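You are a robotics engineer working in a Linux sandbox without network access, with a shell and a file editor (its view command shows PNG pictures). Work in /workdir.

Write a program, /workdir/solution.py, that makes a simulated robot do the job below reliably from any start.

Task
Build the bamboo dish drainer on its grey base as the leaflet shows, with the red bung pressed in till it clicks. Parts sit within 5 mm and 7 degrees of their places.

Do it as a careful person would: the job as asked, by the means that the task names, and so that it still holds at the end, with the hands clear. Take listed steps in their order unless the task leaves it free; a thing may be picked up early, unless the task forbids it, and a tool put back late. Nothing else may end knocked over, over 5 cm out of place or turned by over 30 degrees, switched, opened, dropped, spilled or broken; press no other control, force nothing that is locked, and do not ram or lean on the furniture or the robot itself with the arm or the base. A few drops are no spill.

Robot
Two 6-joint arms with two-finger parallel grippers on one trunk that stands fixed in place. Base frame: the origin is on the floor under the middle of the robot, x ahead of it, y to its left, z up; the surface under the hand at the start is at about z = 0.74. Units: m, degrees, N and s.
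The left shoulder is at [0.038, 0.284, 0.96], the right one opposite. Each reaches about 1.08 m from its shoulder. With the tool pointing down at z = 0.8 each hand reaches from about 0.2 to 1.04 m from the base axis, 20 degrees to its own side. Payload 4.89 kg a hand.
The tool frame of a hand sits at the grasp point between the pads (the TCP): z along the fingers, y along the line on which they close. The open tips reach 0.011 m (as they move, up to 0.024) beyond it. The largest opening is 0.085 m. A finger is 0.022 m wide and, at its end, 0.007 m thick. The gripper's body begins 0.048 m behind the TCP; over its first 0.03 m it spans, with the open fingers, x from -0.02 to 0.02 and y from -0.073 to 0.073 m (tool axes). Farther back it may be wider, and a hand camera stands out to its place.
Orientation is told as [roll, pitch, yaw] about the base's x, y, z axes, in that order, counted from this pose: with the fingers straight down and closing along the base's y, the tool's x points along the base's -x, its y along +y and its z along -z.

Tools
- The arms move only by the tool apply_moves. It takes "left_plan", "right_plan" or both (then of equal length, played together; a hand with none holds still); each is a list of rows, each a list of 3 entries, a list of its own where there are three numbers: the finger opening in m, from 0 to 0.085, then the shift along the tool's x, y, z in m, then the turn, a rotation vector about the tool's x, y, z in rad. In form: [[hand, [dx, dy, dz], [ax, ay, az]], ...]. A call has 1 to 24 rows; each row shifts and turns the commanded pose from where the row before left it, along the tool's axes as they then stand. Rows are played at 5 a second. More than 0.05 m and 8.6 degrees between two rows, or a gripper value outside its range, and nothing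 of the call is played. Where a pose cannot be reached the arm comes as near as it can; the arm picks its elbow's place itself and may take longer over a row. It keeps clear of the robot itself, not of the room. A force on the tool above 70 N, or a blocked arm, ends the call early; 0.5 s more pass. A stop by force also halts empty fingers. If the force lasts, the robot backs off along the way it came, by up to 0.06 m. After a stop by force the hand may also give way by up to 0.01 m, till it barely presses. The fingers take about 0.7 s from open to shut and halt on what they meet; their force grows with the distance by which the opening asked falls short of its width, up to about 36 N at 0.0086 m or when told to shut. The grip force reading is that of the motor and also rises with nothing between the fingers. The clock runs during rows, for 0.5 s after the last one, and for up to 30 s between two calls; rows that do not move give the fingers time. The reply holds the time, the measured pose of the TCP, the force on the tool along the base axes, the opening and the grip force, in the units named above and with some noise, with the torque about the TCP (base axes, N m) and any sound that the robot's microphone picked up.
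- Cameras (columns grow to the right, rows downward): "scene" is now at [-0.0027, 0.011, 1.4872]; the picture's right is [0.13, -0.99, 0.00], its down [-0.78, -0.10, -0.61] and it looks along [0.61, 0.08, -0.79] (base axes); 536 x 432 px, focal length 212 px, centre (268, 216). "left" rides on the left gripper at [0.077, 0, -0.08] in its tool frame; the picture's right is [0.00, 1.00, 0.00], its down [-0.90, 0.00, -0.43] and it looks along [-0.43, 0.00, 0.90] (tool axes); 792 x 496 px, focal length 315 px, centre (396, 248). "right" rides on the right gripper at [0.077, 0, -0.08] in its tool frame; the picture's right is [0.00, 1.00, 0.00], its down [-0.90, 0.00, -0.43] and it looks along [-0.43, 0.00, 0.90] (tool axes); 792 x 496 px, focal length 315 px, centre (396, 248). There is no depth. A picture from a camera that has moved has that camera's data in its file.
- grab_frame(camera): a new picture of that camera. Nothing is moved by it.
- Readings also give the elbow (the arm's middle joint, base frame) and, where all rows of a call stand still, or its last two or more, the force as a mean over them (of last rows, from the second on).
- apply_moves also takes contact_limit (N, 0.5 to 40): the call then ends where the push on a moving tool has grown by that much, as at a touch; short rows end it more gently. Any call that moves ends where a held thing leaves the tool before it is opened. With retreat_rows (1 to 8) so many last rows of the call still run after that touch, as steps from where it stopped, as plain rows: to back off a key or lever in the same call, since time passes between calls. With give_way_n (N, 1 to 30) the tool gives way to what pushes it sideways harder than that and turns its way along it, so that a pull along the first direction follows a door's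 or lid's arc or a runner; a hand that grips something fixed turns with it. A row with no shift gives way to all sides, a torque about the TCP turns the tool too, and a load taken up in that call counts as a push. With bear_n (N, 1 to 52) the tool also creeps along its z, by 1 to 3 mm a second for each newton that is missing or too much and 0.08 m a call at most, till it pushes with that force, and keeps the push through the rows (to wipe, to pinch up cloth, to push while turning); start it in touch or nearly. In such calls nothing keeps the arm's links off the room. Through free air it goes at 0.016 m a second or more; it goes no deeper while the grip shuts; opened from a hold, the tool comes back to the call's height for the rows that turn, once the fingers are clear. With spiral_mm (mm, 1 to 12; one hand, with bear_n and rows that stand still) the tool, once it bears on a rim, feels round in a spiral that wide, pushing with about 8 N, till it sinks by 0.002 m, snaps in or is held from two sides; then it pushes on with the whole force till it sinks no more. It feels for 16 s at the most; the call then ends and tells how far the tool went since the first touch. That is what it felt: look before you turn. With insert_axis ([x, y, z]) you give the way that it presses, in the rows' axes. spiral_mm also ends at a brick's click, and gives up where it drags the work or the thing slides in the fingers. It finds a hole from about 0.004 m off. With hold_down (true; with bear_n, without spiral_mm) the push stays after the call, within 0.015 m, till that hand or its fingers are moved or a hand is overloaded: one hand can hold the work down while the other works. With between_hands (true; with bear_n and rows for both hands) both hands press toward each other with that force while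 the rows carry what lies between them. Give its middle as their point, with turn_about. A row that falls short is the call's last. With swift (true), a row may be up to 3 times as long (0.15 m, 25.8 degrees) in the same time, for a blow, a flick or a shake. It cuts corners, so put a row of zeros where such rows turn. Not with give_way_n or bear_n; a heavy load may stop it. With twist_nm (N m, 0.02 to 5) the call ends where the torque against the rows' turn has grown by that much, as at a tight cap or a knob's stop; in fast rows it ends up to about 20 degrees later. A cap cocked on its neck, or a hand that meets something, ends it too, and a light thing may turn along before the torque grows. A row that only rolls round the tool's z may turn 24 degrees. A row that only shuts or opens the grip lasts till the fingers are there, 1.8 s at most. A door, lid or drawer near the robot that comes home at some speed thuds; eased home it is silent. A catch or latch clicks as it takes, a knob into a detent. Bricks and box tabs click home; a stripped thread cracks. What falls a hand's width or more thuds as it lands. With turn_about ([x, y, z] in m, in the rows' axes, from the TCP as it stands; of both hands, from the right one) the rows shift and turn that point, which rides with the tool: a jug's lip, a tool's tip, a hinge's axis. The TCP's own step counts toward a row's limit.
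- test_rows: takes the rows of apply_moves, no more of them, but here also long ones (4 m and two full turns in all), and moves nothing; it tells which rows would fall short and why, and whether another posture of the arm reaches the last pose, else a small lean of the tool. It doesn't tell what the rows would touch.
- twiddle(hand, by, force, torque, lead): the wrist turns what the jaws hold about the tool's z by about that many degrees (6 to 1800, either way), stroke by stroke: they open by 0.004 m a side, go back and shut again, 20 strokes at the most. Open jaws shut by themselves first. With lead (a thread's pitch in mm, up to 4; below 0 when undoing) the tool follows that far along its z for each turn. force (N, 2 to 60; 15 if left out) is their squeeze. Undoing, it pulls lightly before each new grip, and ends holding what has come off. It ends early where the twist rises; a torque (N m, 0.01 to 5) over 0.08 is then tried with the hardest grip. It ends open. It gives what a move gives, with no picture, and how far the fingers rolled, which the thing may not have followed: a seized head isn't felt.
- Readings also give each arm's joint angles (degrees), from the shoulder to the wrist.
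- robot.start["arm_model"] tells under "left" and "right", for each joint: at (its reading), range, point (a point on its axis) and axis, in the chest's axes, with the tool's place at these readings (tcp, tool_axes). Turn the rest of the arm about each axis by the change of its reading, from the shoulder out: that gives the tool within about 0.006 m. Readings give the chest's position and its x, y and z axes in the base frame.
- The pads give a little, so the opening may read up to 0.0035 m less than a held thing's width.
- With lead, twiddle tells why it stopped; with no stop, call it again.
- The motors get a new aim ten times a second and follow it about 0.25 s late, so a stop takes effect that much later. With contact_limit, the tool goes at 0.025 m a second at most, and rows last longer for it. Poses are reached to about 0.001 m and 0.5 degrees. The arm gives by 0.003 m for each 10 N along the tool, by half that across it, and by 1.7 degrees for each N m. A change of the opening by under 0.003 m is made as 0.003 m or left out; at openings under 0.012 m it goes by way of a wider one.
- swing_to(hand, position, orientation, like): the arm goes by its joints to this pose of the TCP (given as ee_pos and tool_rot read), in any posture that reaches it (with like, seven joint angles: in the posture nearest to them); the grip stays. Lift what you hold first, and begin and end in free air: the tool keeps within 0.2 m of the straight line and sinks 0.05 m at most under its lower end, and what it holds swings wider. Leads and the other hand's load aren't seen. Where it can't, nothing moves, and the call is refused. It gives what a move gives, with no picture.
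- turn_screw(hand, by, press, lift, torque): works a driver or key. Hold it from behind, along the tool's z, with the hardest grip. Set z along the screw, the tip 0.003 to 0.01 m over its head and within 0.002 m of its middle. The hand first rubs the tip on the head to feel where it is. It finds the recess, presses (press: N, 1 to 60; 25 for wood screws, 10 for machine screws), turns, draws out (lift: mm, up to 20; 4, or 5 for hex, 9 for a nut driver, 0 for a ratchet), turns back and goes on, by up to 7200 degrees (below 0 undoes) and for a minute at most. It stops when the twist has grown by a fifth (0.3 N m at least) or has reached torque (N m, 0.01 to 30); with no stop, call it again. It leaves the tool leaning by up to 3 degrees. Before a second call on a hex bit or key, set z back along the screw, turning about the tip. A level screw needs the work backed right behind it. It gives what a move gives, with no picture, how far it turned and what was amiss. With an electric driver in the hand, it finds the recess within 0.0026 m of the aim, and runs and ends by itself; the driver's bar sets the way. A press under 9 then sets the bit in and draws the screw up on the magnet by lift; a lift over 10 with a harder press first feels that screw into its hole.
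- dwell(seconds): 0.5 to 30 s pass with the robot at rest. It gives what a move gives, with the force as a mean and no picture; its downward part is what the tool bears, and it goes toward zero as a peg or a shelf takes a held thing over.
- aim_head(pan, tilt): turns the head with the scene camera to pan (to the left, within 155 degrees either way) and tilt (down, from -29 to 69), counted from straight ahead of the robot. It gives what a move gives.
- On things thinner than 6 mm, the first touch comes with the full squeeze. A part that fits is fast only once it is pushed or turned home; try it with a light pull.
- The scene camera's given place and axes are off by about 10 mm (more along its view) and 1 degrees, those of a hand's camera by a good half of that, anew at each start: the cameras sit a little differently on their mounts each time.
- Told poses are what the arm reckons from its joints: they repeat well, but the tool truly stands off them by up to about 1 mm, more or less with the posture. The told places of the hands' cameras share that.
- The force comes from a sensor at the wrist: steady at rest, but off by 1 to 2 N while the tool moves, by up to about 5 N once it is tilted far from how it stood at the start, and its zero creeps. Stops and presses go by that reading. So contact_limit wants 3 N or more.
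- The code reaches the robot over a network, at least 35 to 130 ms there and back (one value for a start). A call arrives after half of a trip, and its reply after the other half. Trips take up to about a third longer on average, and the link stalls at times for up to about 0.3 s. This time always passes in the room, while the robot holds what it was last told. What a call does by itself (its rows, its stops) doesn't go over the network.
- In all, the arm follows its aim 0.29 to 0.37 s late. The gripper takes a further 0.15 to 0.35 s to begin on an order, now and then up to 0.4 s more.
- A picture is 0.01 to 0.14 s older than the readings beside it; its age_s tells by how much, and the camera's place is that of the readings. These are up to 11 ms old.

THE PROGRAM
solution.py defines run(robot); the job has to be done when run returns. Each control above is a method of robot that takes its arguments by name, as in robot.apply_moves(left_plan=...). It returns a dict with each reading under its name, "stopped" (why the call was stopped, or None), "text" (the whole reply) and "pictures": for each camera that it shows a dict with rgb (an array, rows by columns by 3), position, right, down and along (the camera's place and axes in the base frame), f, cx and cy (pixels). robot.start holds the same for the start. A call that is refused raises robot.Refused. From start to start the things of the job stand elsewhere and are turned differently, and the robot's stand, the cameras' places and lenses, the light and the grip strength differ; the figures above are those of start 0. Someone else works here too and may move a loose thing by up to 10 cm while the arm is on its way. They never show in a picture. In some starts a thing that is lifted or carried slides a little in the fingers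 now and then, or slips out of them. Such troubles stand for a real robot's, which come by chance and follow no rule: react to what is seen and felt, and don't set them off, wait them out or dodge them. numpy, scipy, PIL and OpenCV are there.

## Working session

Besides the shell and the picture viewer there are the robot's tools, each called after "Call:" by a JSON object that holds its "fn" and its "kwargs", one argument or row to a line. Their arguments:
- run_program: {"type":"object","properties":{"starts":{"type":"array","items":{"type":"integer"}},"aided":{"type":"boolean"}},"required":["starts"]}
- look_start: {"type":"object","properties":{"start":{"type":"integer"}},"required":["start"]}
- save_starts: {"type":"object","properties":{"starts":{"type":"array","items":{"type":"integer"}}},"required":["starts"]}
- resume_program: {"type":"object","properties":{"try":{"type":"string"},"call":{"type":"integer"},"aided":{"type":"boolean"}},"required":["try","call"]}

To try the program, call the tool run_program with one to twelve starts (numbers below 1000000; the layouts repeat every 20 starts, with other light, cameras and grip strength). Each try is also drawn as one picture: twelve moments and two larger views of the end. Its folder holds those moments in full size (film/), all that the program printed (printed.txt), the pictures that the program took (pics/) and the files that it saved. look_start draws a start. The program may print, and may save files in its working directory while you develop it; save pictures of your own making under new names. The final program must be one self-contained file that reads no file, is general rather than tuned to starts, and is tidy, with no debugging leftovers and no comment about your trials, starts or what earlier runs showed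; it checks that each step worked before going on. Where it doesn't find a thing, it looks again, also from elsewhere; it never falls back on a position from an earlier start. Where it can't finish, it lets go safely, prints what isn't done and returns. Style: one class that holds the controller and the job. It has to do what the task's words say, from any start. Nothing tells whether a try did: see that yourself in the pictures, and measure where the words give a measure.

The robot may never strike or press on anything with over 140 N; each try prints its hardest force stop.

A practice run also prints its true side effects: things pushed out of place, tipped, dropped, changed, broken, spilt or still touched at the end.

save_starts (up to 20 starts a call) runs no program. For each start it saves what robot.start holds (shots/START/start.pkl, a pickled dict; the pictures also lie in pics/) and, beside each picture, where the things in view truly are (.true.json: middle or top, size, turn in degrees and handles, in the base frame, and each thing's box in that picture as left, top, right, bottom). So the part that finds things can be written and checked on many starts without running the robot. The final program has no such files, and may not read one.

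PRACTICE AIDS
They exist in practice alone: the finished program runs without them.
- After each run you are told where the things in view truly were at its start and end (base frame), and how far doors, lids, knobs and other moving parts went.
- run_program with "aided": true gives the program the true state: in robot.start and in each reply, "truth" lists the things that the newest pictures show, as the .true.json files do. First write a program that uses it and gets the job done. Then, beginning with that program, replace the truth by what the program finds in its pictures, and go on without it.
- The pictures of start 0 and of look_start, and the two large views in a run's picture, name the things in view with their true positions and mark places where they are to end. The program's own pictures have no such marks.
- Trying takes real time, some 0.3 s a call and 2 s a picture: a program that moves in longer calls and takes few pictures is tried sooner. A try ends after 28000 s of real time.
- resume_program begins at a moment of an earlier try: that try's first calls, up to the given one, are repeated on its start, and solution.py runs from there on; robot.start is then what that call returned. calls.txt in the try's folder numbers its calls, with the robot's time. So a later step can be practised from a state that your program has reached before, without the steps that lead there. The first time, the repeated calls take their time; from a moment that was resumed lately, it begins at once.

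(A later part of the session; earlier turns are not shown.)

```bash
cd /workdir; cat src/d_sight.py
```

```text
# ---------------------------------------------------------------- pictures

def camera_pose(picture):
    axes = np.transpose([picture[key] for key in ("right", "down", "along")])
    return make_pose(Rotation.from_matrix(axes).as_matrix(), picture["position"])


def disc(size):
    return cv2.getStructuringElement(cv2.MORPH_ELLIPSE, (size, size))


def hidden(eye, points, boxes, margin=1.2 * MM):
    """Which points lie behind one of the (pose, half size) boxes."""
    if not boxes or not len(points):
        return np.zeros(len(points), bool)
    poses, half = np.array([b[0] for b in boxes]), np.array([b[1] for b in boxes]) + margin
    start = np.einsum("mji,mj->mi", poses[:, :3, :3], eye - poses[:, :3, 3])
    outside = (abs(start) > half).any(1)
    rays = (points - eye) @ poses[outside, :3, :3] + 1e-12
    near, far = ((s * half - start)[outside, None] / rays for s in (-1, 1))
    enter, leave = np.minimum(near, far).max(2), np.maximum(near, far).min(2)
    return ((enter < leave) & (enter < 1) & (enter > 0)).any(0)


class View:
    """A picture, with the pose and the opening of the hand that took it, if one did."""

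    def __init__(self, picture, mount, tool=np.eye(4), gap=None):
        self.rgb = cv2.GaussianBlur(picture["rgb"].astype(np.float32), (0, 0), 0.6)
        self.focal, self.centre = picture["f"], np.array([picture["cx"], picture["cy"]]) - 0.5
        self.mount, self.tool, self.gap = mount, tool, gap
        self.hand_boxes = [] if gap is None else [(tool @ pose, half) for pose, half in hand_boxes(gap)]

    @property
    def camera(self):
        return self.tool @ self.mount

    def project(self, points):
        local = carry_points(invert(self.camera), points)
        return local[..., :2] / np.maximum(local[..., 2:], 1e-3) * self.focal + self.centre

    def within(self, pixels, margin=0):
        size = np.array(self.rgb.shape[1::-1]) - 1
        return ((pixels >= margin) & (pixels <= size - margin)).all(-1)

    def sample(self, image, poses, points):
        """For each pose, the values of a picture-sized image where the points show; zero outside it."""
        relative = (invert(self.camera) @ poses).astype(np.float32)
        x, y, z = (relative[:, k, :3] @ np.float32(points).T + relative[:, k, 3:] for k in range(3))
        scale = np.float32(self.focal) / np.maximum(z, 1e-3)
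        column, row = np.float32(self.centre)
        return cv2.remap(image, x * scale + column, y * scale + row, cv2.INTER_LINEAR)

    def over_area(self, bench):
        """Which pixels look onto the working stretch of the bench."""
        camera = invert(bench) @ self.camera
        pixels = np.dstack(np.meshgrid(*map(np.arange, self.rgb.shape[1::-1])))
        rays = (pixels - self.centre) / self.focal @ camera[:3, :2].T + camera[:3, 2]
        spots = camera[:2, 3] + rays[..., :2] * camera[2, 3] / np.maximum(-rays[..., 2:], 1e-6)
        low, high = np.transpose([AREA_X, AREA_Y])
        return ((spots > low) & (spots < high)).all(2)

    def colours(self, middle, bench):
        """For each colour an image of votes from -1 to 1, judged against the white bench around middle."""
        grid = np.mgrid[-0.2:0.2:30j, -0.25:0.25:40j, 0:0:1j].reshape(3, -1).T + (*middle[:2], BENCH_HEIGHT)
        top = self.sample(self.rgb, np.eye(4)[None], grid)[0][self.within(self.project(grid))]
        white = np.median(top[top.min(1) >= np.percentile(top.min(1), 65)], 0) if len(top) else 200
        logs = np.log(self.rgb / white + 0.04)
        red, blue, level = logs[..., 0] - logs[..., 1], logs[..., 2] - logs[..., 1], logs.mean(2)
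        green, warm = (red < -0.13) & (blue < -0.04), (red - blue > 0.35) & (red > 0.04)
        dotted = cv2.morphologyEx(level, cv2.MORPH_BLACKHAT, disc(7)) > 0.08
        steel = (~green & ~warm & (dotted | (level < -0.6) | (level > 0.2))).astype(np.uint8)
        inside = self.over_area(bench)
        steel = cv2.morphologyEx(cv2.morphologyEx(steel, cv2.MORPH_CLOSE, disc(13)), cv2.MORPH_OPEN, disc(7)) * inside
        for contour in cv2.findContours(steel, cv2.RETR_EXTERNAL, cv2.CHAIN_APPROX_SIMPLE)[0]:
            if max(cv2.boundingRect(contour)[2:]) < 160:
                cv2.fillConvexPoly(steel, cv2.convexHull(contour), 1)
        grey = ~green & (cv2.blur(blue - red, (3, 3)) - 0.15 * level > 0.065)
        votes = {"green": 2.0 * green + warm - 1, "grey": 2.0 * grey + (warm & ~grey) - 1, "steel": 2.0 * steel - 1,
                 "red": 2.0 * (red > 0.65) - 1, "wood": 2.0 * (warm & (red <= 0.65)) - 1}
        return {colour: image * inside if colour in ("wood", "steel") else image for colour, image in votes.items()}

    def masked(self, votes, boxes):
        """The votes with none where the hand or one of the boxes shows."""
        image = votes.astype(np.float32)
        for pose, half in self.hand_boxes + boxes:
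            corners = carry_points(pose, CORNERS * (half + MM))
            if carry_points(invert(self.camera), corners)[:, 2].min() > 0.01:
                cv2.fillConvexPoly(image, cv2.convexHull(self.project(corners).round().astype(np.int32)), 0)
        return image

    def slopes(self):
        """How brightness and warmth change along the rows and down the columns."""
        rgb = cv2.GaussianBlur(self.rgb, (0, 0), 1.0)
        level, warmth = rgb.mean(2), rgb[..., 0] - rgb[..., 1:].mean(2)
        scale = cv2.blur(level, (9, 9)) + 40
        return np.dstack([np.gradient(image, axis=axis) / scale for image in (level, warmth) for axis in (1, 0)])

    def find_edges(self, pixels, normals, cue, reach):
        """Looks along each normal for an edge: how far off it lies, and how strong it is."""
        offsets = np.arange(-2 * round(2 * reach + 2), 2 * round(2 * reach + 2) + 1) / 2
        along = normals[:, None, ::-1] * (1, -1)
        grid = (pixels[:, None] + normals[:, None] * offsets[:, None]).astype(np.float32)
        profile = sum(cv2.remap(self.rgb, grid + np.float32(s * along), None, cv2.INTER_LINEAR,
                                borderMode=cv2.BORDER_REPLICATE) for s in (-1, 0, 1)) / 3
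        level = profile.mean(2)
        warmth = profile[..., 0] - profile[..., 1:].mean(2)
        scale = level.mean(1, keepdims=True) + 40
        change = np.linalg.norm(profile[:, 2:] - profile[:, :-2], axis=2) / np.sqrt(3) / scale
        brighter, warmer = ((v[:, 2:] - v[:, :-2]) / scale for v in (level, warmth))
        strength = edge_strength(cue[:, None], change, brighter, warmer)
        peak = (strength[:, 1:-1] >= strength[:, :-2]) & (strength[:, 1:-1] > strength[:, 2:])
        merit = np.sqrt(np.maximum(strength[:, 1:-1], 0)) * peak * np.exp(-0.5 * (offsets[2:-2] / reach) ** 2)
        rows, best = np.arange(len(pixels)), merit.argmax(1)
        before, top, after = (strength[rows, best + k] for k in range(3))
        offset = offsets[best + 2] + np.clip(0.25 * (before - after) / (before - 2 * top + after - 1e-9), -0.3, 0.3)
        return offset, np.where(merit[rows, best] > 0, top, 0)


def edge_strength(cue, change, brighter, warmer):
    return np.where(cue == 2, 0.5 * change + warmer, np.where(cue == 1, brighter, change))


class Sighting:
    """The edges of one shape in one view; the shape's pose is given in the frame of carrier."""

    def __init__(self, shape, pose, view, boxes=(), carrier=np.eye(4)):
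        self.view, self.carrier = view, carrier
        place = carrier @ pose
        points, along, side, cue = shape.outline(carry_points(invert(place), view.camera[:3, 3]), place[2, :3])
        world = carry_points(place, points)
        pixels = view.project(world)
        way = view.project(carry_points(place, points + 0.1 * MM * along)) - pixels
        normals = unit(way)[:, ::-1] * (1, -1)
        toward = view.project(carry_points(place, points + 0.1 * MM * side)) - pixels
        normals *= np.where(dot(normals, toward) < 0, -1, 1)[:, None]
        keep = view.within(pixels, 6) & ~hidden(view.camera[:3, 3], world, boxes)
        self.points, self.normals, self.cue = points[keep], normals[keep], cue[keep]

    def match(self, poses):
        """For each of many poses, the sum of how well the picture shows an edge at some of the points."""
        some = slice(None, None, len(self.points) // 200 + 1)
        if not len(self.points):
            return np.zeros(len(poses))
        slopes = self.view.sample(self.view.slopes, self.carrier @ poses, self.points[some])
        x, y = np.float32(self.normals[some]).T
        brighter, warmer = (slopes[..., k] * x + slopes[..., k + 1] * y for k in (0, 2))
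        strength = edge_strength(self.cue[some], np.sqrt(brighter ** 2 + 0.25 * warmer ** 2), brighter, warmer)
        return np.tanh(strength / 0.05).sum(1) * some.step

    def measure(self, pose, reach):
        """Per edge point: its miss in pixels, a weight, and the miss's slopes by shape and camera twist."""
        if not len(self.points):
            return np.zeros(0), np.zeros(0), np.zeros((0, 6)), np.zeros((0, 6))
        relative = invert(self.view.camera) @ self.carrier @ pose
        local = carry_points(relative, self.points)
        flat = local[:, :2] / local[:, 2:]
        miss, strength = self.view.find_edges(flat * self.view.focal + self.view.centre, self.normals, self.cue, reach)
        slope = np.c_[self.normals, -dot(self.normals, flat)] * self.view.focal / local[:, 2:]
        own = slope @ relative[:3, :3]
        weight = np.clip((strength - 0.008) / 0.04, 0, 1)
        return miss, weight, np.c_[own, np.cross(self.points, own)], -np.c_[slope, np.cross(local, slope)]


def robust(miss, weight, reach):
    """Weights of edge points; neighbours share their errors, so each counts for little."""
    return 0.5 * weight / (1 + (miss / (0.4 * reach)) ** 2)


def fit_pose(shape, pose, looks, spread, expected=None):
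    """Moves a shape onto its edges in the looks, each (view, boxes that may hide it, carrier).

    spread tells how far it may be from the expected pose, along and about the carrier's axes.
    Returns the pose, the number of edge points, the share of them that were met, a proof from both,
    and the support: that share among the points that pin the pose down in its least confirmed direction.
    """
    expected = pose if expected is None else expected
    stiffness = np.diag(1 / np.square(spread))
    for step, reach in enumerate((4, 3, 2, 1.5, 1.5)):
        if step in (0, 2):
            sightings = [Sighting(shape, pose, *look) for look in looks]
        miss, weight, slopes, _ = (np.concatenate(c) for c in zip(*(s.measure(pose, reach) for s in sightings)))
        axes = np.kron(np.eye(2), pose[:3, :3])
        weighted = slopes.T * robust(miss, weight, reach)
        twist = np.linalg.solve(weighted @ slopes + axes.T @ stiffness @ axes,
                                weighted @ miss - axes.T @ stiffness @ pose_offset(pose, expected))
        pose = pose @ twist_pose(twist)
    met = (abs(miss - slopes @ twist) < 1.0) * np.minimum(2 * weight, 1)
    support = eigvalsh(*(slopes.T * w @ slopes + 4 * axes.T @ stiffness @ axes for w in (met, 1))).min()
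    return SimpleNamespace(pose=pose, count=len(met), share=met.sum() / max(len(met), 1), proof=(met - 0.6).sum(),
                           support=support, strain=np.square(pose_offset(pose, expected) / spread).sum())


def convincing(shape, fit):
    """Whether a fit shows that the shape is there.

    Wood stands out best, so most is asked of it, and yet more of a rail, which also fits when one hole off.
    """
    if shape.colour != "wood":
        return fit.share > 0.45
    return fit.share > 0.58 and fit.support > (1.4 - fit.share if shape is RAIL else 0.22)


def look_alikes(shape):
    """The moves after which a shape looks much the same: a bar's rolls, and a rail's shifts by one hole."""
    rolls = [make_pose(turn(k * 90 * DEG * EX)) for k in range(4 if shape in (FOOT, RAIL) else 1)]
    return rolls + [make_pose(pos=sign * (HOLES[0] - HOLES[1]) * MM * EX) for sign in (-1, 1) if shape is RAIL]


def climb(score, pose, spread, count):
    """Tries random poses ever closer around the best so far; returns that pose and its score."""
    for shrink in (1, 0.5, 0.25, 0.1):
        twists = RANDOM.normal(size=(count if shrink == 1 else count // 4, 6)) * spread * shrink
        twists[0] = 0
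        poses = nudged(pose, twists)
        scores = score(poses)
        pose = poses[scores.argmax()]
    return pose, scores.max()


def seek_pose(shape, pose, looks, spread, count=2000):
    """Like fit_pose, for a shape that may be many pixels off."""
    sightings = [Sighting(shape, pose, *look) for look in looks]
    start = climb(lambda poses: sum(s.match(poses) for s in sightings), pose, spread, count)[0]
    return max((fit_pose(shape, p, looks, spread, pose) for p in (pose, start)), key=lambda fit: fit.share)


def guess_poses(shape, ballots, region, count):
    """The likeliest resting poses of a shape over the points region, from (view, votes) pairs."""

    def likeness(poses, points):
        votes = np.array([view.sample(image, poses, points) for view, image in ballots])
        seen = abs(votes).sum(0)
        return (np.maximum(1.5 * votes.sum(0) - 0.5 * seen, -seen) / np.maximum(seen, min(2, len(ballots)))).mean(1)

    guesses = []
    for rest in shape.rests:
        inner, outer = shape.probes(rest)

        def score(poses):
            return likeness(poses, inner) - 0.5 * likeness(poses, outer)

        centres = region + shape.on_ground(rest)[:3, 3]
        core = inner @ rest.T
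        core[:, :2] *= 0.8 * min(core[:, :2].std(0)) / max(core[:, :2].std(0))
        merit = likeness(make_pose(pos=centres), core[:20])
        centres = centres[np.argsort(-merit)[:min(700, (merit > 0.2).sum())]]
        yaws = [0.0] if shape.is_round and abs(rest[2, 2]) > 0.99 else np.arange(0, np.pi, 10 * DEG)
        if not len(centres):
            continue
        poses = make_pose(turn(np.outer(yaws, EZ))[:, None] @ rest, centres).reshape(-1, 4, 4)
        scores = score(poses)
        for _ in range(count):
            if scores.max() < 0.3:
                break
            best = poses[scores.argmax()]
            guesses.append(climb(score, best, freedom(shape) * (4, 4, 2, 10, 10, 70) * MM, 600))
            alike = abs(poses[:, :3, :3] - best[:3, :3]).max((1, 2)) < 0.4
            apart = abs((poses[:, :3, 3] - best[:3, 3]) @ best[:3, :3]) / (0.4 * (shape.high - shape.low) + 0.004)
            scores[alike & (apart.max(1) < 1)] = -np.inf
    return sorted(guesses, key=lambda guess: -guess[1])


def calibrate(views, tray):
    """Tunes the views' camera mount in place, on the finger pads and the tray; returns the tray's pose."""
    mount, spread = views[0].mount, np.r_[0.02, 0.02, 0.003, 0.001, 0.001, 0.1, [0.005] * 3, [0.01] * 3]
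    moved = np.zeros(len(spread))
    for reach in (6, 5, 4, 3, 2, 1.5, 3, 2, 1.5, 1.2):
        normal, pull = np.diag(spread ** -2), -moved * spread ** -2
        for view in views:
            for shape, pose, look in ((TRAY, tray, (view, view.hand_boxes)),
                                      (PadShape(view.gap), np.eye(4), (view, (), view.tool))):
                miss, weight, by_shape, by_camera = Sighting(shape, pose, *look).measure(pose, reach)
                slopes = np.c_[by_shape * (shape is TRAY), by_camera]
                weighted = slopes.T * robust(miss, weight, reach)
                normal, pull = normal + weighted @ slopes, pull + weighted @ miss
        step = np.linalg.solve(normal, pull)
        moved, tray, mount[:] = moved + step, tray @ twist_pose(step[:6]), mount @ twist_pose(step[6:])
    return tray
```

```bash
cd /workdir; cat src/e_job.py
```

```text
# ---------------------------------------------------------------- the job

LOOKOUTS = ((-0.04, 0.38), (-0.04, -0.37), (-0.03, 0), (0.04, -0.3), (-0.12, -0.45), (-0.1, 0.45))
SETTLED = np.array([1.5 * MM, 1.5 * MM, 0.4 * MM, 0.3 * DEG, 0.3 * DEG, 1 * DEG])
NUDGED = np.array([5 * MM, 5 * MM, 1.5 * MM, 1 * DEG, 1 * DEG, 3 * DEG])
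GRIPPED = np.array([1 * MM, 0.3 * MM, 1 * MM, 0.3 * DEG, 1 * DEG, 0.3 * DEG])
SWUNG = np.array([4 * MM, 0.3 * MM, 7 * MM, 0.3 * DEG, 5 * DEG, 0.3 * DEG])
SLIDES = np.arange(-7, 9) * 1.5 * MM
STROKE = np.linspace(0, 0.02, 5)
MARGINS = (7 * MM, 4 * MM, 2.5 * MM)
SLACKS = ((0, 0), (0, 4), (-12, 0), (12, 0), (-12, 4), (12, 4), (-24, 1.5), (24, 1.5))
REACHED = np.repeat([3.5 * MM, 1.5 * DEG], 3)
TRUST = np.repeat([0.3, 0.12], 3)
HOME, LEEWAY = 2.2 * MM, 7 * MM
MOST_TRIES = 10
HOVERS = (0.022, 0.045, 0.014, 0.03, 0.022, 0.045, 0.014, 0.03)
OFFSETS = np.mgrid[-3:3:25j, -3:3:25j, 0:1].reshape(3, -1).T * MM
CATCH = np.exp(-np.square(OFFSETS - OFFSETS[:, None]).sum(2) / (0.9 * MM) ** 2)


DBG = []


class Mishap(Exception):
    """A step did not work; the text tells what was noticed."""


class Thing:
    def __init__(self, shape, pose):
        self.shape, self.pose = shape, pose

    @property
    def centre(self):
        return self.pose[:3, 3]

    def points(self, spacing=0.005):
        return carry_points(self.pose, self.shape.skin(spacing))

    def bears(self, points):
        """Whether it is a flat thing that lies under the points."""
        return self.shape in FLAT and (abs(carry_points(invert(self.pose), points)) < self.shape.high)[..., :2].all(-1)


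class DrainerBuilder:
    """Moves one hand at a time, and keeps track of where everything on the bench is."""

    def __init__(self, robot):
        self.robot, self.readings = robot, robot.start
        self.corrections = dict.fromkeys(HANDS, np.eye(4))
        self.aims = {hand: self.tool(hand) for hand in HANDS}
        self.openings = dict.fromkeys(HANDS, FULL_OPEN)
        self.told = {hand: invert(self.tool(hand)) @ camera_pose(robot.start["pictures"][hand]) for hand in HANDS}
        self.mounts = {hand: mount.copy() for hand, mount in self.told.items()}
        self.hand, self.parked = "left", set()
        self.tray, self.bench, self.things, self.held = None, None, [], None
        self.leads, self.whim = [], 0

    # ------------------------------------------------------------ moving

    def tool(self, hand=None):
        """The measured pose of a hand."""
        hand = hand or self.hand
        rot = Rotation.from_euler("xyz", self.readings[hand + "_tool_rot"], degrees=True).as_matrix()
        return self.corrections[hand] @ make_pose(rot @ TOOL_DOWN, self.readings[hand + "_ee_pos"])

    @property
    def aim(self):
        return self.aims[self.hand]

    @property
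    def gap(self):
        return self.readings[self.hand + "_finger_gap"]

    @property
    def force(self):
        return np.array(self.readings[self.hand + "_force"])

    @property
    def clicked(self):
        return "snap" in str(self.readings.get("heard"))

    def move(self, poses, rest=0, step=0.045, **options):
        """Takes the tool through the poses in straight lines; returns why it didn't get there, if so.

        Rows count from the commanded pose, which is reckoned along and drawn gently to the readings.
        """
        path = [self.aim]
        for pose in poses:
            start, offset = path[-1], pose_offset(pose, path[-1])
            count = int(max(np.linalg.norm(offset[:3]) / step, np.linalg.norm(offset[3:]) / 0.14)) + 1
            path += [nudged(start, offset * share) for share in np.arange(1, count + 1) / count]
        path += [path[-1]] * rest
        steps = [invert(before) @ after for before, after in zip(path, path[1:])]
        rows = [[float(self.openings[self.hand]), s[:3, 3].tolist(), turn_vector(s[:3, :3]).tolist()] for s in steps]
        self.parked.discard(self.hand)
        for first in range(0, len(rows), 24):
            self.readings = self.robot.apply_moves(**{self.hand + "_plan": rows[first:first + 24]}, **options)
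            if self.readings["stopped"]:
                break
        stopped, tool, aim = self.readings["stopped"], self.tool(), path[-1]
        if stopped:
            way = unit(aim[:3, 3] - path[-2][:3, 3])
            aim = shifted(aim, way * (way @ (tool - aim)[:3, 3]))
        error = pose_offset(tool, aim)
        reached = (abs(error) < REACHED).all()
        pressing = "contact_limit" in options and not stopped
        self.aims[self.hand] = nudged(aim, TRUST * error) if reached else aim if pressing else tool
        DBG.append(("err", error)) if not reached and not pressing else 0
        if self.held and self.gap < self.held.grip.width - 0.005:
            name, self.held = self.held.shape.name, None
            self.leads.append(tool[:3, 3])
            raise Mishap(f"the {name} has left the fingers")
        return stopped or (None if reached else "the arm has fallen short of its aim")

    def glide(self, poses, **options):
        """A move that nothing should stop."""
        stopped = self.move(poses, **options)
        if stopped:
            self.leads.append(self.tool()[:3, 3])
            raise Mishap(stopped)

    def set_opening(self, opening):
        self.openings[self.hand] = min(opening, FULL_OPEN)
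        self.move([], rest=1)

    def obstacles(self, hand, but=None):
        """Points on all that a hand must keep off."""
        points = np.vstack([carry_points(self.bench, FENCE), parked_arm(OTHER[hand]),
                            *(thing.points() for thing in self.things if thing is not but)])
        return points[points[:, 2] > self.tray.centre[2] + 2 * MM]

    def level(self, points):
        """The height of the bench, or of what lies flat on it, under each point."""
        return self.bench[2, 3] + sum(FLAT[t.shape] * t.bears(points) for t in self.things if t.shape in FLAT)

    def arm_room(self, balls, points=None):
        """How far the arm is from the wall, the bench and the points."""
        room = np.minimum(ARM_LIMIT + self.bench[1, 3] - balls[..., 1], balls[..., 2] - self.bench[2, 3] - 0.06).min(-1)
        if points is None:
            return room
        high = points[points[:, 2] > balls[:, 2].min() - 0.08]
        return np.min(np.linalg.norm(high - balls[:, None], axis=2) - 0.06, initial=room)

    def hand_room(self, tool, hull, points):
        """How far the hand is from the points and from what is under it."""
        corners = carry_points(tool, hull.corners)
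        return min(hull.room(tool, points), (corners[:, 2] - self.level(corners)).min())

    def room(self, hand, tool, hull, points):
        return min(self.hand_room(tool, hull, points), self.arm_room(arm_posture(hand, tool).balls, points))

    def hull(self, opening):
        """The hand on its way to an opening, with what it holds."""
        boxes = hand_boxes(self.gap) + hand_boxes(max(opening, self.gap))
        return Hull(boxes + self.load(np.eye(4)))

    def load(self, tool):
        """Boxes around the held thing."""
        return self.held.shape.boxes(tool @ self.held.pose) if self.held else []

    def route(self, target):
        """The lowest way across from above the hand to above the target that leaves room, or the roomiest."""
        hull, points = self.hull(self.openings[self.hand]), self.obstacles(self.hand)
        across, options = sweep(self.hand, self.aim, target), []
        for tool in across[1:-1]:
            tool[1, 3] += 1.3 * min(self.arm_room(arm_posture(self.hand, tool).balls) - 0.01, 0)
        for height in np.arange(across[:, 2, 3].min(), self.bench[2, 3] + 0.42, 0.015):
            across[:, 2, 3] = np.maximum(across[:, 2, 3], height)
            postures = arm_posture(self.hand, across)
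            room = min(self.hand_room(tool, hull, points) for tool in across)
            if room > 2 * MM and (postures.span < 0.812).all():
                arm = min(self.arm_room(balls, points) for balls in postures.balls)
                options.append((room + min(arm - 0.006, 0) / 2 - height / 50, across.copy()))
                if room > 0.9 * AMPLE_ROOM and arm > 0.006:
                    break
        if not options:
            raise Mishap("there is no free way for the hand")
        return max(options, key=lambda option: option[0])[1]

    def travel(self, target):
        """Up, across and down to the target, ending at rest."""
        across = self.route(target)
        up = [across[0]] * 2 if across[0][2, 3] > self.aim[2, 3] + MM else []
        down = [across[-1], target] if across[-1][2, 3] > target[2, 3] + MM else []
        self.glide([*up, *across[1:], *down], rest=2)

    def park(self):
        """Takes the hand to its parking place; straight up and back while nothing is known of the bench."""
        if self.hand not in self.parked:
            target = make_pose(TOOL_DOWN, PARKED[self.hand])
            if self.things:
                self.travel(target)
            else:
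                self.glide(sweep(self.hand, self.aim, target), rest=2)
            self.parked.add(self.hand)

    def use(self, hand):
        """Makes this the working hand, with the other one out of its way."""
        self.hand = OTHER[hand]
        self.park()
        self.hand = hand

    def hands_for(self, point):
        """Both hands, the one on that side of the tray first."""
        return HANDS if point[1] > self.tray.centre[1] + 0.1 else HANDS[::-1]

    # ------------------------------------------------------------ looking

    def look(self):
        """A picture by the working hand, which is at rest in free air."""
        picture = self.robot.grab_frame(camera=self.hand)["pictures"][self.hand]
        tool = self.corrections[self.hand] @ camera_pose(picture) @ invert(self.told[self.hand])
        return View(picture, self.mounts[self.hand], tool, self.gap)

    def look_around(self, middle, distance, openings=(FULL_OPEN,) * 3):
        """Pictures of a point from up to three sides."""
        mount, points, views = self.mounts[self.hand], self.obstacles(self.hand), []
        sight = mount[:3, :3] @ unit(np.array([0, -0.19, 1]))
        bearing = arm_posture(self.hand, make_pose(TOOL_DOWN, middle)).bearing
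        bearing += min(self.whim, 2) * RANDOM.uniform(-15, 15) * DEG
        for side, opening in zip((-1, 0, 1), (0, 0, 0) if self.held else openings):
            for swing, slant in ((70, 20), (55, 30), (40, 40), (70, 5), (35, 20), (35, 0)):
                rot = turn((bearing + side * swing * DEG) * EZ) @ TOOL_DOWN
                rot = rot @ turn((np.arctan2(-sight[0], sight[2]) - slant * DEG) * EY)
                tool = make_pose(rot, middle - rot @ (distance * sight + mount[:3, 3]))
                room = self.room(self.hand, tool, self.hull(opening), points)
                if arm_posture(self.hand, tool).possible and room > 0.018:
                    self.openings[self.hand] = opening
                    self.travel(tool)
                    views.append(self.look())
                    break
        return views

    def looks(self, views, but=None):
        """The views, each with the boxes that may hide a thing in it."""
        others = [b for t in self.things if t is not but for b in t.shape.boxes(t.pose)]
        return [(view, view.hand_boxes + others + self.load(view.tool)) for view in views]

    def patch(self, middle, radius):
        """A grid of points around middle, on the bench or on what lies flat on it."""
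        grid = np.mgrid[AREA_X[0]:AREA_X[1] + 0.03:0.005, AREA_Y[0]:AREA_Y[1]:0.005, 0:1].reshape(3, -1).T
        grid = carry_points(self.bench, grid)
        grid = grid[np.linalg.norm((grid - middle)[:, :2], axis=1) < radius]
        grid[:, 2] = self.level(grid)
        return grid

    def find_tray(self):
        """Finds the tray roughly with the head's camera, turning the head if need be."""
        region = np.mgrid[0.3:0.95:0.01, -0.4:0.5:0.01, 0:1].reshape(3, -1).T + BENCH_HEIGHT * EZ
        ahead = make_pose(pos=(0.6, 0, BENCH_HEIGHT))
        self.things = []
        for hand in HANDS:
            self.use(hand)
        for pan in (None, 0, 15, -15):
            if pan is not None:
                self.readings = self.robot.aim_head(pan=pan, tilt=50)
            picture = self.robot.grab_frame(camera="scene")["pictures"]["scene"]
            view = View(picture, camera_pose(picture))
            votes = view.masked(view.colours(ahead[:3, 3], ahead)["grey"], [])
            for pose, score in guess_poses(TRAY, [(view, votes)], region, 2):
                if score > 0.8:
                    self.bench = make_pose(turn(wrap(2 * heading(pose)) / 2 * EZ), (*pose[:2, 3], BENCH_HEIGHT))
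                    self.tray = Thing(TRAY, self.bench)
                    self.things = [self.tray]
                    return
        raise Mishap("the base is nowhere to be seen")

    def calibrate_camera(self, hand):
        """Finds how a camera sits on its hand; returns the tray's pose as that arm reckons it."""
        self.use(hand)
        mount = self.mounts[hand] = self.told[hand].copy()
        views = self.look_around(self.tray.centre, 0.29, (FULL_OPEN, 0.05, 0.025))
        if len(views) < 2:
            raise Mishap("the hand can't look at the base from two sides")
        pads = seek_pose(PadShape(views[0].gap), np.eye(4), [(views[0], (), views[0].tool)],
                         np.repeat([8 * MM, 0.3 * DEG], 3), 20000)
        mount[:] = invert(pads.pose) @ mount
        looks, spread = self.looks(views, self.tray), np.array([0.012, 0.012, MM, 0.001, 0.001, 0.03])
        fits = [seek_pose(TRAY, self.tray.pose @ twin, looks[1:2], spread, 6000) for twin in TRAY.twins]
        pose = calibrate(views, max(fits, key=lambda fit: fit.share).pose)
        DBG.append(("cal", hand, pose, *(fit_pose(TRAY, pose, [look], SETTLED / 10).share for look in looks)))
        if min(fit_pose(TRAY, pose, [look], SETTLED).share for look in looks) < 0.5:
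            raise Mishap("the pictures of the base don't agree")
        return pose

    def calibrate_arms(self):
        """Calibrates both cameras, and corrects the left arm's reckoning to agree with the right one's."""
        self.bench = self.tray.pose = self.calibrate_camera("right")
        pose = self.calibrate_camera("left")
        if (abs(pose_offset(pose, self.bench)) > 2 * REACHED).any():
            raise Mishap("the two hands don't see the base in the same place")
        for poses in (self.corrections, self.aims):
            poses["left"] = self.bench @ invert(pose) @ poses["left"]

    def at_rest(self, thing):
        """Its pose, put right in height and tilt if it plainly stands on its seat or on level ground."""
        pose, shape = thing.pose, thing.shape
        up = np.sign(pose[2, 2]) * pose[:3, 2]
        if shape in FLAT or angle_between(up, EZ) > 3 * DEG:
            return pose
        if self.tray.bears(thing.centre):
            height = self.tray.centre[2] + next(place for place in PLACES if place.shape is shape).pose[2, 3]
        else:
            height = self.level(thing.centre) - shape.low[2]
        if abs(height - pose[2, 3]) > 3.5 * MM:
            return pose
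        return make_pose(turn_between(up, EZ) @ pose[:3, :3], (*pose[:2, 3], height))

    def is_fast(self, thing):
        """Whether it is a seated part that can't have come loose: the bung, or one that others hold down."""
        if thing not in map(self.occupant, PLACES):
            return False
        raised = invert(shifted(thing.pose, 5 * MM * EZ))
        return thing.shape is BUNG or any(thing.shape.contains(carry_points(raised, rider.points()), -MM).any()
                                          for rider in self.things if rider is not thing)

    def review(self, views, things):
        """Measures the things anew. Where one isn't found that is a lead, and a loose one is forgotten."""
        for thing in filter(lambda thing: thing in self.things, things):
            shape, looks, loose = thing.shape, self.looks(views, thing), not self.is_fast(thing)
            fit = fit_pose(shape, thing.pose, looks, SETTLED * freedom(shape), self.at_rest(thing))
            if fit.count < 40:
                continue
            if loose and shape not in FLAT and (fit.share < 0.65 or fit.support < 0.3):
                wider = seek_pose(shape, thing.pose, looks, NUDGED * freedom(shape))
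                fit = wider if wider.share > fit.share + 0.12 and wider.strain < 9 else fit
            DBG.append(("review", shape.name, fit.share, fit.support, fit.count, pose_offset(fit.pose, thing.pose)))
            if convincing(shape, fit):
                self.relocate(thing, fit.pose)
            elif thing is not self.tray or fit.count >= 150 and fit.share < 0.3:
                self.leads.append(thing.centre)
                if loose and thing is not self.tray:
                    self.things = [other for other in self.things if other not in self.riders(thing)]

    def things_near(self, point, radius):
        return [t for t in self.things if np.linalg.norm((t.points() - point)[:, :2], axis=1).min() < radius]

    def riders(self, thing):
        """A thing with all that it bears."""
        return [t for t in self.things if t is thing or thing.bears(t.centre) and t.shape not in FLAT]

    def relocate(self, thing, pose):
        """Gives a thing a new pose; what is on the tray goes with the tray."""
        change = pose @ invert(thing.pose)
        for rider in self.riders(thing) if thing is self.tray else [thing]:
            rider.pose = change @ rider.pose

    def missing(self, shape):
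        return STOCK[shape] - sum(thing.shape is shape for thing in self.things + [self.held] if thing)

    def survey(self, middle, distance=0.45):
        """Looks the bench over around middle, and adds what it finds there to the known things."""
        middle = np.r_[middle[:2], self.tray.centre[2]]
        self.use(self.hand if self.held else self.hands_for(middle)[0])
        views = self.look_around(middle, distance)
        colours = [view.colours(middle, self.bench) for view in views]
        self.follow_tray(views, colours)
        self.review(views, self.things_near(middle, 0.45 * distance))
        self.discover_seated(views)
        for shapes in ((RACK, MAT), (RAIL, FOOT), (POST, PEG), (CUP, BUNG)):
            misses = 0
            while views and misses < 2:
                misses += not self.discover(shapes, views, colours, middle, 0.65 * distance)

    def follow_tray(self, views, colours):
        """Finds the tray anew if the views don't show it where it was."""
        fit = fit_pose(TRAY, self.tray.pose, self.looks(views, self.tray), SETTLED * freedom(TRAY))
        if fit.count < 300 or fit.share > 0.5:
            return
        ballots = [(view, view.masked(votes["grey"], [])) for view, votes in zip(views, colours)]
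        region = self.patch(self.tray.centre, 0.15) * (1, 1, 0) + self.bench[2, 3] * EZ
        for pose, _ in guess_poses(TRAY, ballots, region, 2):
            found = seek_pose(TRAY, TRAY.aligned(pose, self.tray.pose), [(view, view.hand_boxes) for view in views],
                              NUDGED * freedom(TRAY), 6000)
            DBG.append(("follow", fit.share, found.share, found.count, pose_offset(found.pose, self.tray.pose)))
            if found.share > max(0.4, fit.share + 0.1):
                return self.relocate(self.tray, found.pose)

    def discover_seated(self, views):
        """Adds the unknown parts that the views show to sit in their places, the upper ones first."""
        for place in reversed(self.open_places()):
            if self.missing(place.shape):
                fit = fit_pose(place.shape, self.tray.pose @ place.pose, self.looks(views), SETTLED)
                if fit.proof > 35 and convincing(place.shape, fit) and self.is_possible(Thing(place.shape, fit.pose)):
                    self.things.append(Thing(place.shape, fit.pose))
                    DBG.append(("seated", place.name, fit.share, fit.support, fit.count))

    def discover(self, shapes, views, colours, middle, radius):
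        """Adds the things of these shapes that the views show and that aren't known yet; tells whether any."""
        known = [b for t in self.things if t.shape not in FLAT for b in t.shape.boxes(t.pose)]
        looks, fits, count, wanted = self.looks(views), [], len(self.things), sum(map(self.missing, shapes))
        region = self.patch(middle, radius)
        for shape in filter(self.missing, shapes):
            ballots = [(view, view.masked(votes[shape.colour], known + self.load(view.tool)))
                       for view, votes in zip(views, colours)]
            for pose, score in guess_poses(MAT if shape is RACK else shape, ballots, region, wanted + 3):
                for half_turn in range(1 if shape is PEG or shape.is_round and abs(pose[2, 2]) > 0.95 else 2):
                    start = make_pose(turn(half_turn * np.pi * EZ) @ pose[:3, :3], pose[:3, 3])
                    fits.append((shape, seek_pose(shape, start, looks, NUDGED * freedom(shape), 1000)))
        for shape, fit in sorted(fits, key=lambda f: f[1].strain - f[1].proof):
            if self.missing(shape) and fit.share > 0.45 and self.is_possible(Thing(shape, fit.pose)):
                looks, spread = self.looks(views), NUDGED * freedom(shape) * (1, 1, 2, 2, 2, 1)
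                for _ in range(2 if shape is RAIL else 1):
                    rivals = [seek_pose(shape, fit.pose @ move, looks, spread, 6000) for move in look_alikes(shape)]
                    fit = max(fit, *rivals, key=lambda f: f.proof)
                if fit.proof > 35 and self.is_possible(Thing(shape, fit.pose)):
                    self.things.append(Thing(shape, self.at_rest(Thing(shape, fit.pose))))
                    DBG.append((shape.name, fit.share, fit.count, fit.pose))
        return len(self.things) > count

    def is_possible(self, thing):
        """Whether a thing could be there: not in the bench or in another thing, nor a stick that stands on air.

        The last tells pegs from posts, whose wood ends at another height.
        """
        points = thing.points()
        lowest = points[:, 2].min()
        standing = thing.shape in (PEG, POST) and abs(thing.pose[2, 2]) > 0.97 and not self.tray.bears(thing.centre)
        if standing and not self.missing(RACK) and abs(lowest - self.level(thing.centre)) > 5 * MM * (1 + self.whim):
            return False
        return lowest > self.bench[2, 3] - 3.5 * MM and all(
            other.shape.contains(carry_points(invert(other.pose), points), 1.5 * MM).mean() < 0.25
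            for other in self.things if (other.shape in FLAT) == (thing.shape in FLAT))

    def find_everything(self):
        """Surveys where something was amiss, and then the whole bench, till nothing is missing.

        A hand that holds something only surveys the tray.
        """
        leads = [self.tray.centre] if self.held else self.leads[-3:]
        for k, lead in enumerate(leads):
            if all(np.linalg.norm((lead - later)[:2]) > 0.15 for later in leads[k + 1:]):
                self.survey(lead, 0.36)
        for x, y in LOOKOUTS:
            if not self.held and any(self.missing(shape) for shape in STOCK):
                self.survey(carry_points(self.bench, (x, y, 0)))
        self.leads = []
```

```bash
cd /workdir; cat src/f_plan.py
```

```text
    # ------------------------------------------------------------ planning

    def occupant(self, place):
        """The thing that sits in a place, if any."""
        for thing in self.things:
            if thing.shape is place.shape:
                offset = pose_offset(thing.pose, thing.shape.aligned(self.tray.pose @ place.pose, thing.pose))
                if (np.linalg.norm(offset[:3]) < 4.5 * MM and abs(offset[2]) < 3 * MM
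                        and np.linalg.norm(offset[3:]) < 6 * DEG):
                    return thing
        return None

    def seat(self, place):
        """Where a part has to go to fit the notches or the hole that take it, as they stand now."""
        pose = self.tray.pose @ place.pose
        if place.shape not in JOINTS:
            return pose
        carrier, joints = JOINTS[place.shape]
        carriers = [self.occupant(other) for other in PLACES if other.shape is carrier]
        if not all(carriers):
            raise Mishap(f"a {carrier.name} is out of its place")
        points = np.vstack([carry_points(thing.pose, joints) for thing in carriers])
        points[:, 2] = pose[2, 3]
        across = abs((points - pose[:3, 3]) @ pose[:3, :3]) * (place.shape is not RAIL, 1, 0)
        points = points[across.max(1) < 0.012]
        way = unit(points[-1] - points[0]) if len(points) > 1 else pose[:3, 0]
        return make_pose(turn_between(pose[:3, 0], way * np.sign(way @ pose[:3, 0])) @ pose[:3, :3], points.mean(0))

    def stances(self, hand, poses, options):
        """For each grip of a thing in each pose: the tool's pose, and how awkward that is for the arm.

        The cost is infinite where the arm can't take that pose or rise from it.
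        """
        tools = np.reshape(poses, (-1, 4, 4)) @ np.array([grip.tool for grip in options])[:, None]
        costs = np.full(tools.shape[:2], np.inf)
        for grip, row, cost in zip(options, tools, costs):
            lean = angle_between(row[:, :3, 2], -EZ)
            lowest = (row[:, 2, :3] @ hand_hull(grip.width).corners.T).min(1) + row[:, 2, 3]
            keep = (lean < 68 * DEG) & (lowest > self.bench[2, 3] + MM)
            here, above = arm_posture(hand, row[keep]), arm_posture(hand, shifted(row[keep], 0.12 * EZ))
            room = self.arm_room(here.balls)
            strain = ((lean[keep] / (28 * DEG)) ** 2 + (here.roll / (130 * DEG)) ** 4
                      + np.maximum(above.span - 0.76, 0) / 0.02 + np.maximum(0.025 - room, 0) / 0.006)
            cost[keep] = np.where(here.possible & above.possible & (room > 0.006), strain, np.inf)
        return tools, costs + self.whim * RANDOM.random(costs.shape)

    def crowding(self, hand, tool, width, points):
        """What it costs to stand so near other things, and the best opening there."""
        shut = self.hand_room(tool, hand_hull(width), points)
        best = np.inf, FULL_OPEN
        if shut < MM or self.arm_room(arm_posture(hand, tool).balls, points) < 0.006:
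            return best
        for rank, margin in enumerate(MARGINS):
            opening = round(width + 2 * margin, 4)
            room = min(shut, self.hand_room(tool, hand_hull(opening), points))
            if room > MM and 0.7 * rank < best[0]:
                best = min(best, (0.7 * rank + 4 * max(1 - room / 0.007, 0) ** 2, opening))
        return best

    def plan(self, hand, thing, goals, options, goal_costs=0):
        """The easiest of the grips in options for bringing a thing to one of the goal poses, or None.

        Stances are checked for room only once they are the easiest ones left.
        """
        if thing.shape.is_round and thing is not self.held:
            thing.pose = thing.pose @ make_pose(turn(np.arctan2(thing.pose[2, 1], thing.pose[2, 0]) * EZ))
        starts = [thing.pose] if thing is self.held else thing.pose @ thing.shape.twins
        if thing is not self.held:
            options = list(itertools.compress(options, self.stances(hand, starts, options)[1].min(1) < np.inf))
        if not options:
            return None
        points = self.obstacles(hand, thing)
        tools, costs = zip(*(self.stances(hand, poses, options) for poses in (starts, goals)))
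        costs[0][:] = 0 if thing is self.held else costs[0] + [[grip.cost] for grip in options]
        costs[1][:] += goal_costs
        totals, openings, best = costs[0].min(1) + costs[1].min(1), {}, SimpleNamespace(cost=np.inf)
        while totals.min() < best.cost - len(openings) / 500 and len(openings) < 6000:
            row = totals.argmin()
            columns = [cost[row].argmin() for cost in costs]
            for end, column in enumerate(columns):
                if (end, row, column) not in openings and (end or thing is not self.held):
                    cost, openings[end, row, column] = self.crowding(
                        hand, tools[end][row, column], options[row].width, points)
                    costs[end][row, column] += cost
                    if cost == np.inf:
                        break
            totals[row] = costs[0][row].min() + costs[1][row].min()
            cost = costs[0][row, columns[0]] + costs[1][row, columns[1]]
            if cost < best.cost:
                best = SimpleNamespace(
                    cost=cost, hand=hand, thing=thing, grip=options[row], twin=thing.shape.twins[columns[0]],
                    goal=goals[columns[1]], choice=columns[1], place=None,
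                    openings=[openings.get((end, row, columns[end])) for end in (0, 1)])
        return best if best.cost < np.inf else None

    def easiest(self, things, goals, options, goal_costs=0):
        """The first plan for one of the things that is easy, or else the easiest, or None."""
        plans = []
        for thing in things:
            for hand in [self.hand] if self.held else self.hands_for(thing.centre):
                plan = self.plan(hand, thing, goals, options, goal_costs)
                if plan:
                    plan.cost += hand != self.hand
                    plans.append(plan)
                    if plan.cost < 2.5:
                        return plan
        return min(plans, key=lambda plan: plan.cost, default=None)

    def clearings(self, thing, rest):
        """Spots well away from all else where a thing could rest so, as poses on the ground, and their costs.

        A rail can also be laid across the feet, which leaves room for a finger under it.
        """
        shape, (x, y) = thing.shape, np.mgrid[AREA_X[0]:AREA_X[1]:42j, AREA_Y[0]:AREA_Y[1]:120j]
        grid = carry_points(self.bench, np.dstack([x, y, 0 * x]))
        spots = grid[1:-1, 1:-1].reshape(-1, 3)
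        spots[:, 2] = self.level(spots)
        edges = [carry_points(t.pose, t.shape.edges[0]) if t.shape in FLAT else t.points()
                 for t in self.things if t is not thing]
        tree = cKDTree(np.vstack(edges + [grid[0], grid[-1], grid[:, 0], grid[:, -1]])[:, :2])
        footprint = np.linspace(shape.low, shape.high, 9) * (EZ if shape.is_round else EX) @ rest.T
        aside = spots[:, 1] - self.tray.centre[1]
        found = []
        for rot in COMPASS:
            room = tree.query((spots[:, None] + footprint @ rot.T)[..., :2])[0].min(1) - shape.high[1]
            cost = np.maximum(0.045 - room, 0) / 0.012 + 2 * abs(aside) + np.where(room < 0.008, np.inf, 0)
            for zone in (aside < -0.2, abs(aside) <= 0.2, aside > 0.2):
                spot = np.flatnonzero(zone)[cost[zone].argmin()]
                found.append((make_pose(rot, spots[spot]), cost[spot]))
        if shape is RAIL and all(self.occupant(place) for place in PLACES if place.shape is FOOT):
            found += [(pose, 2) for pose in self.tray.pose @ ACROSS_FEET @ RAIL.twins]
        return map(np.array, zip(*found))

    def outlook(self, shape, poses):
        """How awkward it will be to set a part in from each of these poses."""
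        place = next(place for place in self.open_places() + PLACES if place.shape is shape)
        options, best = firm_grips(shape), 20 + 8 * angle_between(poses[:, :3, 2], EZ)
        for hand in HANDS:
            taking = self.stances(hand, poses[:, None] @ shape.twins, options)[1].reshape(len(options), len(poses), -1)
            setting = self.stances(hand, self.tray.pose @ place.pose @ shape.twins, options)[1]
            best = np.minimum(best, (taking.min(2).T + setting.min(1) + [grip.cost for grip in options]).min(1))
        return best

    def plan_staging(self, thing, options):
        """A plan that puts a thing down so that it is as easy as can be to set in from there, or None.

        It may be let go some degrees askew or some mm high, and then rights itself.
        """
        shape, found = thing.shape, []
        for rest in shape.rests:
            upright = rest is shape.rests[0]
            wobbly = upright and shape in (PEG, POST)
            grounds, costs = self.clearings(thing, rest)
            resting = grounds @ shape.on_ground(rest)
            costs = costs + self.outlook(shape, resting) + 3 * wobbly
            for (tilt, drop), flip in itertools.product(SLACKS[:1] if wobbly else SLACKS, (0, np.pi)):
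                pose = shifted(shape.on_ground(turn(tilt * DEG * shape.tipping_axis) @ rest), drop * MM * EZ)
                if abs(tilt) < 15 or upright:
                    found.append((grounds @ pose @ make_pose(turn(flip * EZ)),
                                  costs + (abs(tilt) / 10 + drop / 4) ** 2, resting))
        goals, costs, resting = (np.concatenate(column) for column in zip(*found))
        plan = self.easiest([thing], goals, options, costs)
        if plan:
            plan.resting = resting[plan.choice]
        return plan

    def loose_parts(self, shape):
        """The parts to choose from, nearest first; any that lie about on the tray have to go first."""
        seated = [self.occupant(place) for place in PLACES]
        loose = sorted((t for t in self.things if t.shape is shape and t not in seated), key=lambda t: t.centre[0])
        if not loose:
            raise Mishap(f"no {shape.name} is to be found")
        return [thing for thing in loose if self.tray.bears(thing.centre)] or loose

    def plan_filling(self, place):
        """A plan that sets a part into the place, or else one that brings a part nearer to that, or None."""
        shape, loose = place.shape, self.loose_parts(place.shape)
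        plan = self.easiest(loose, self.seat(place) @ shape.twins, firm_grips(shape))
        if plan:
            plan.place = place
            return plan
        return next(filter(None, (self.plan_staging(thing, grips(shape)) for thing in loose)), None)

    def plan_dragging(self, thing):
        """The hand, its pose and the direction for dragging a thing into the open under the shut fingers."""
        own = thing.points(0.002)
        top = own[np.linalg.norm((own - thing.centre)[:, :2], axis=1) < 0.008, 2].max(initial=thing.centre[2])
        spot = np.r_[thing.centre[:2], top + tip_reach(0)]
        for hand in self.hands_for(thing.centre):
            points, options = self.obstacles(hand, thing), []
            tree = cKDTree(points[points[:, 2] > own[:, 2].min() + 2 * MM])
            way = max(COMPASS @ EX, key=lambda way: sum(tree.query(own + d * way)[0].min() for d in STROKE))
            for ahead, rot in itertools.product(np.arange(9) * MM, COMPASS @ TOOL_DOWN):
                tools = make_pose(rot, spot + np.outer(ahead + STROKE, way))
                room = min(self.room(hand, tool, hand_hull(0), points) for tool in tools[::2])
                if room > 0.7 * MM and arm_posture(hand, tools).possible.all():
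                    options.append((min(room, 2 * MM) - ahead / 3, tools[0]))
            if options:
                return hand, max(options, key=lambda option: option[0])[1], way
        raise Mishap(f"there is no way to get at the {thing.shape.name}")

    def plan_riddance(self, place):
        """A plan that sets the held thing into the place, or else one that puts it down."""
        held = self.held
        options = [SimpleNamespace(tool=invert(held.pose), width=held.grip.width, cost=0)]
        if place and place.shape is held.shape and held.grip.firm:
            plan = self.easiest([held], self.seat(place) @ held.shape.twins, options)
            if plan:
                plan.place = place
                return plan
        plan = self.plan_staging(held, options)
        if not plan:
            raise Mishap(f"there is nowhere to put the {held.shape.name}")
        return plan
```

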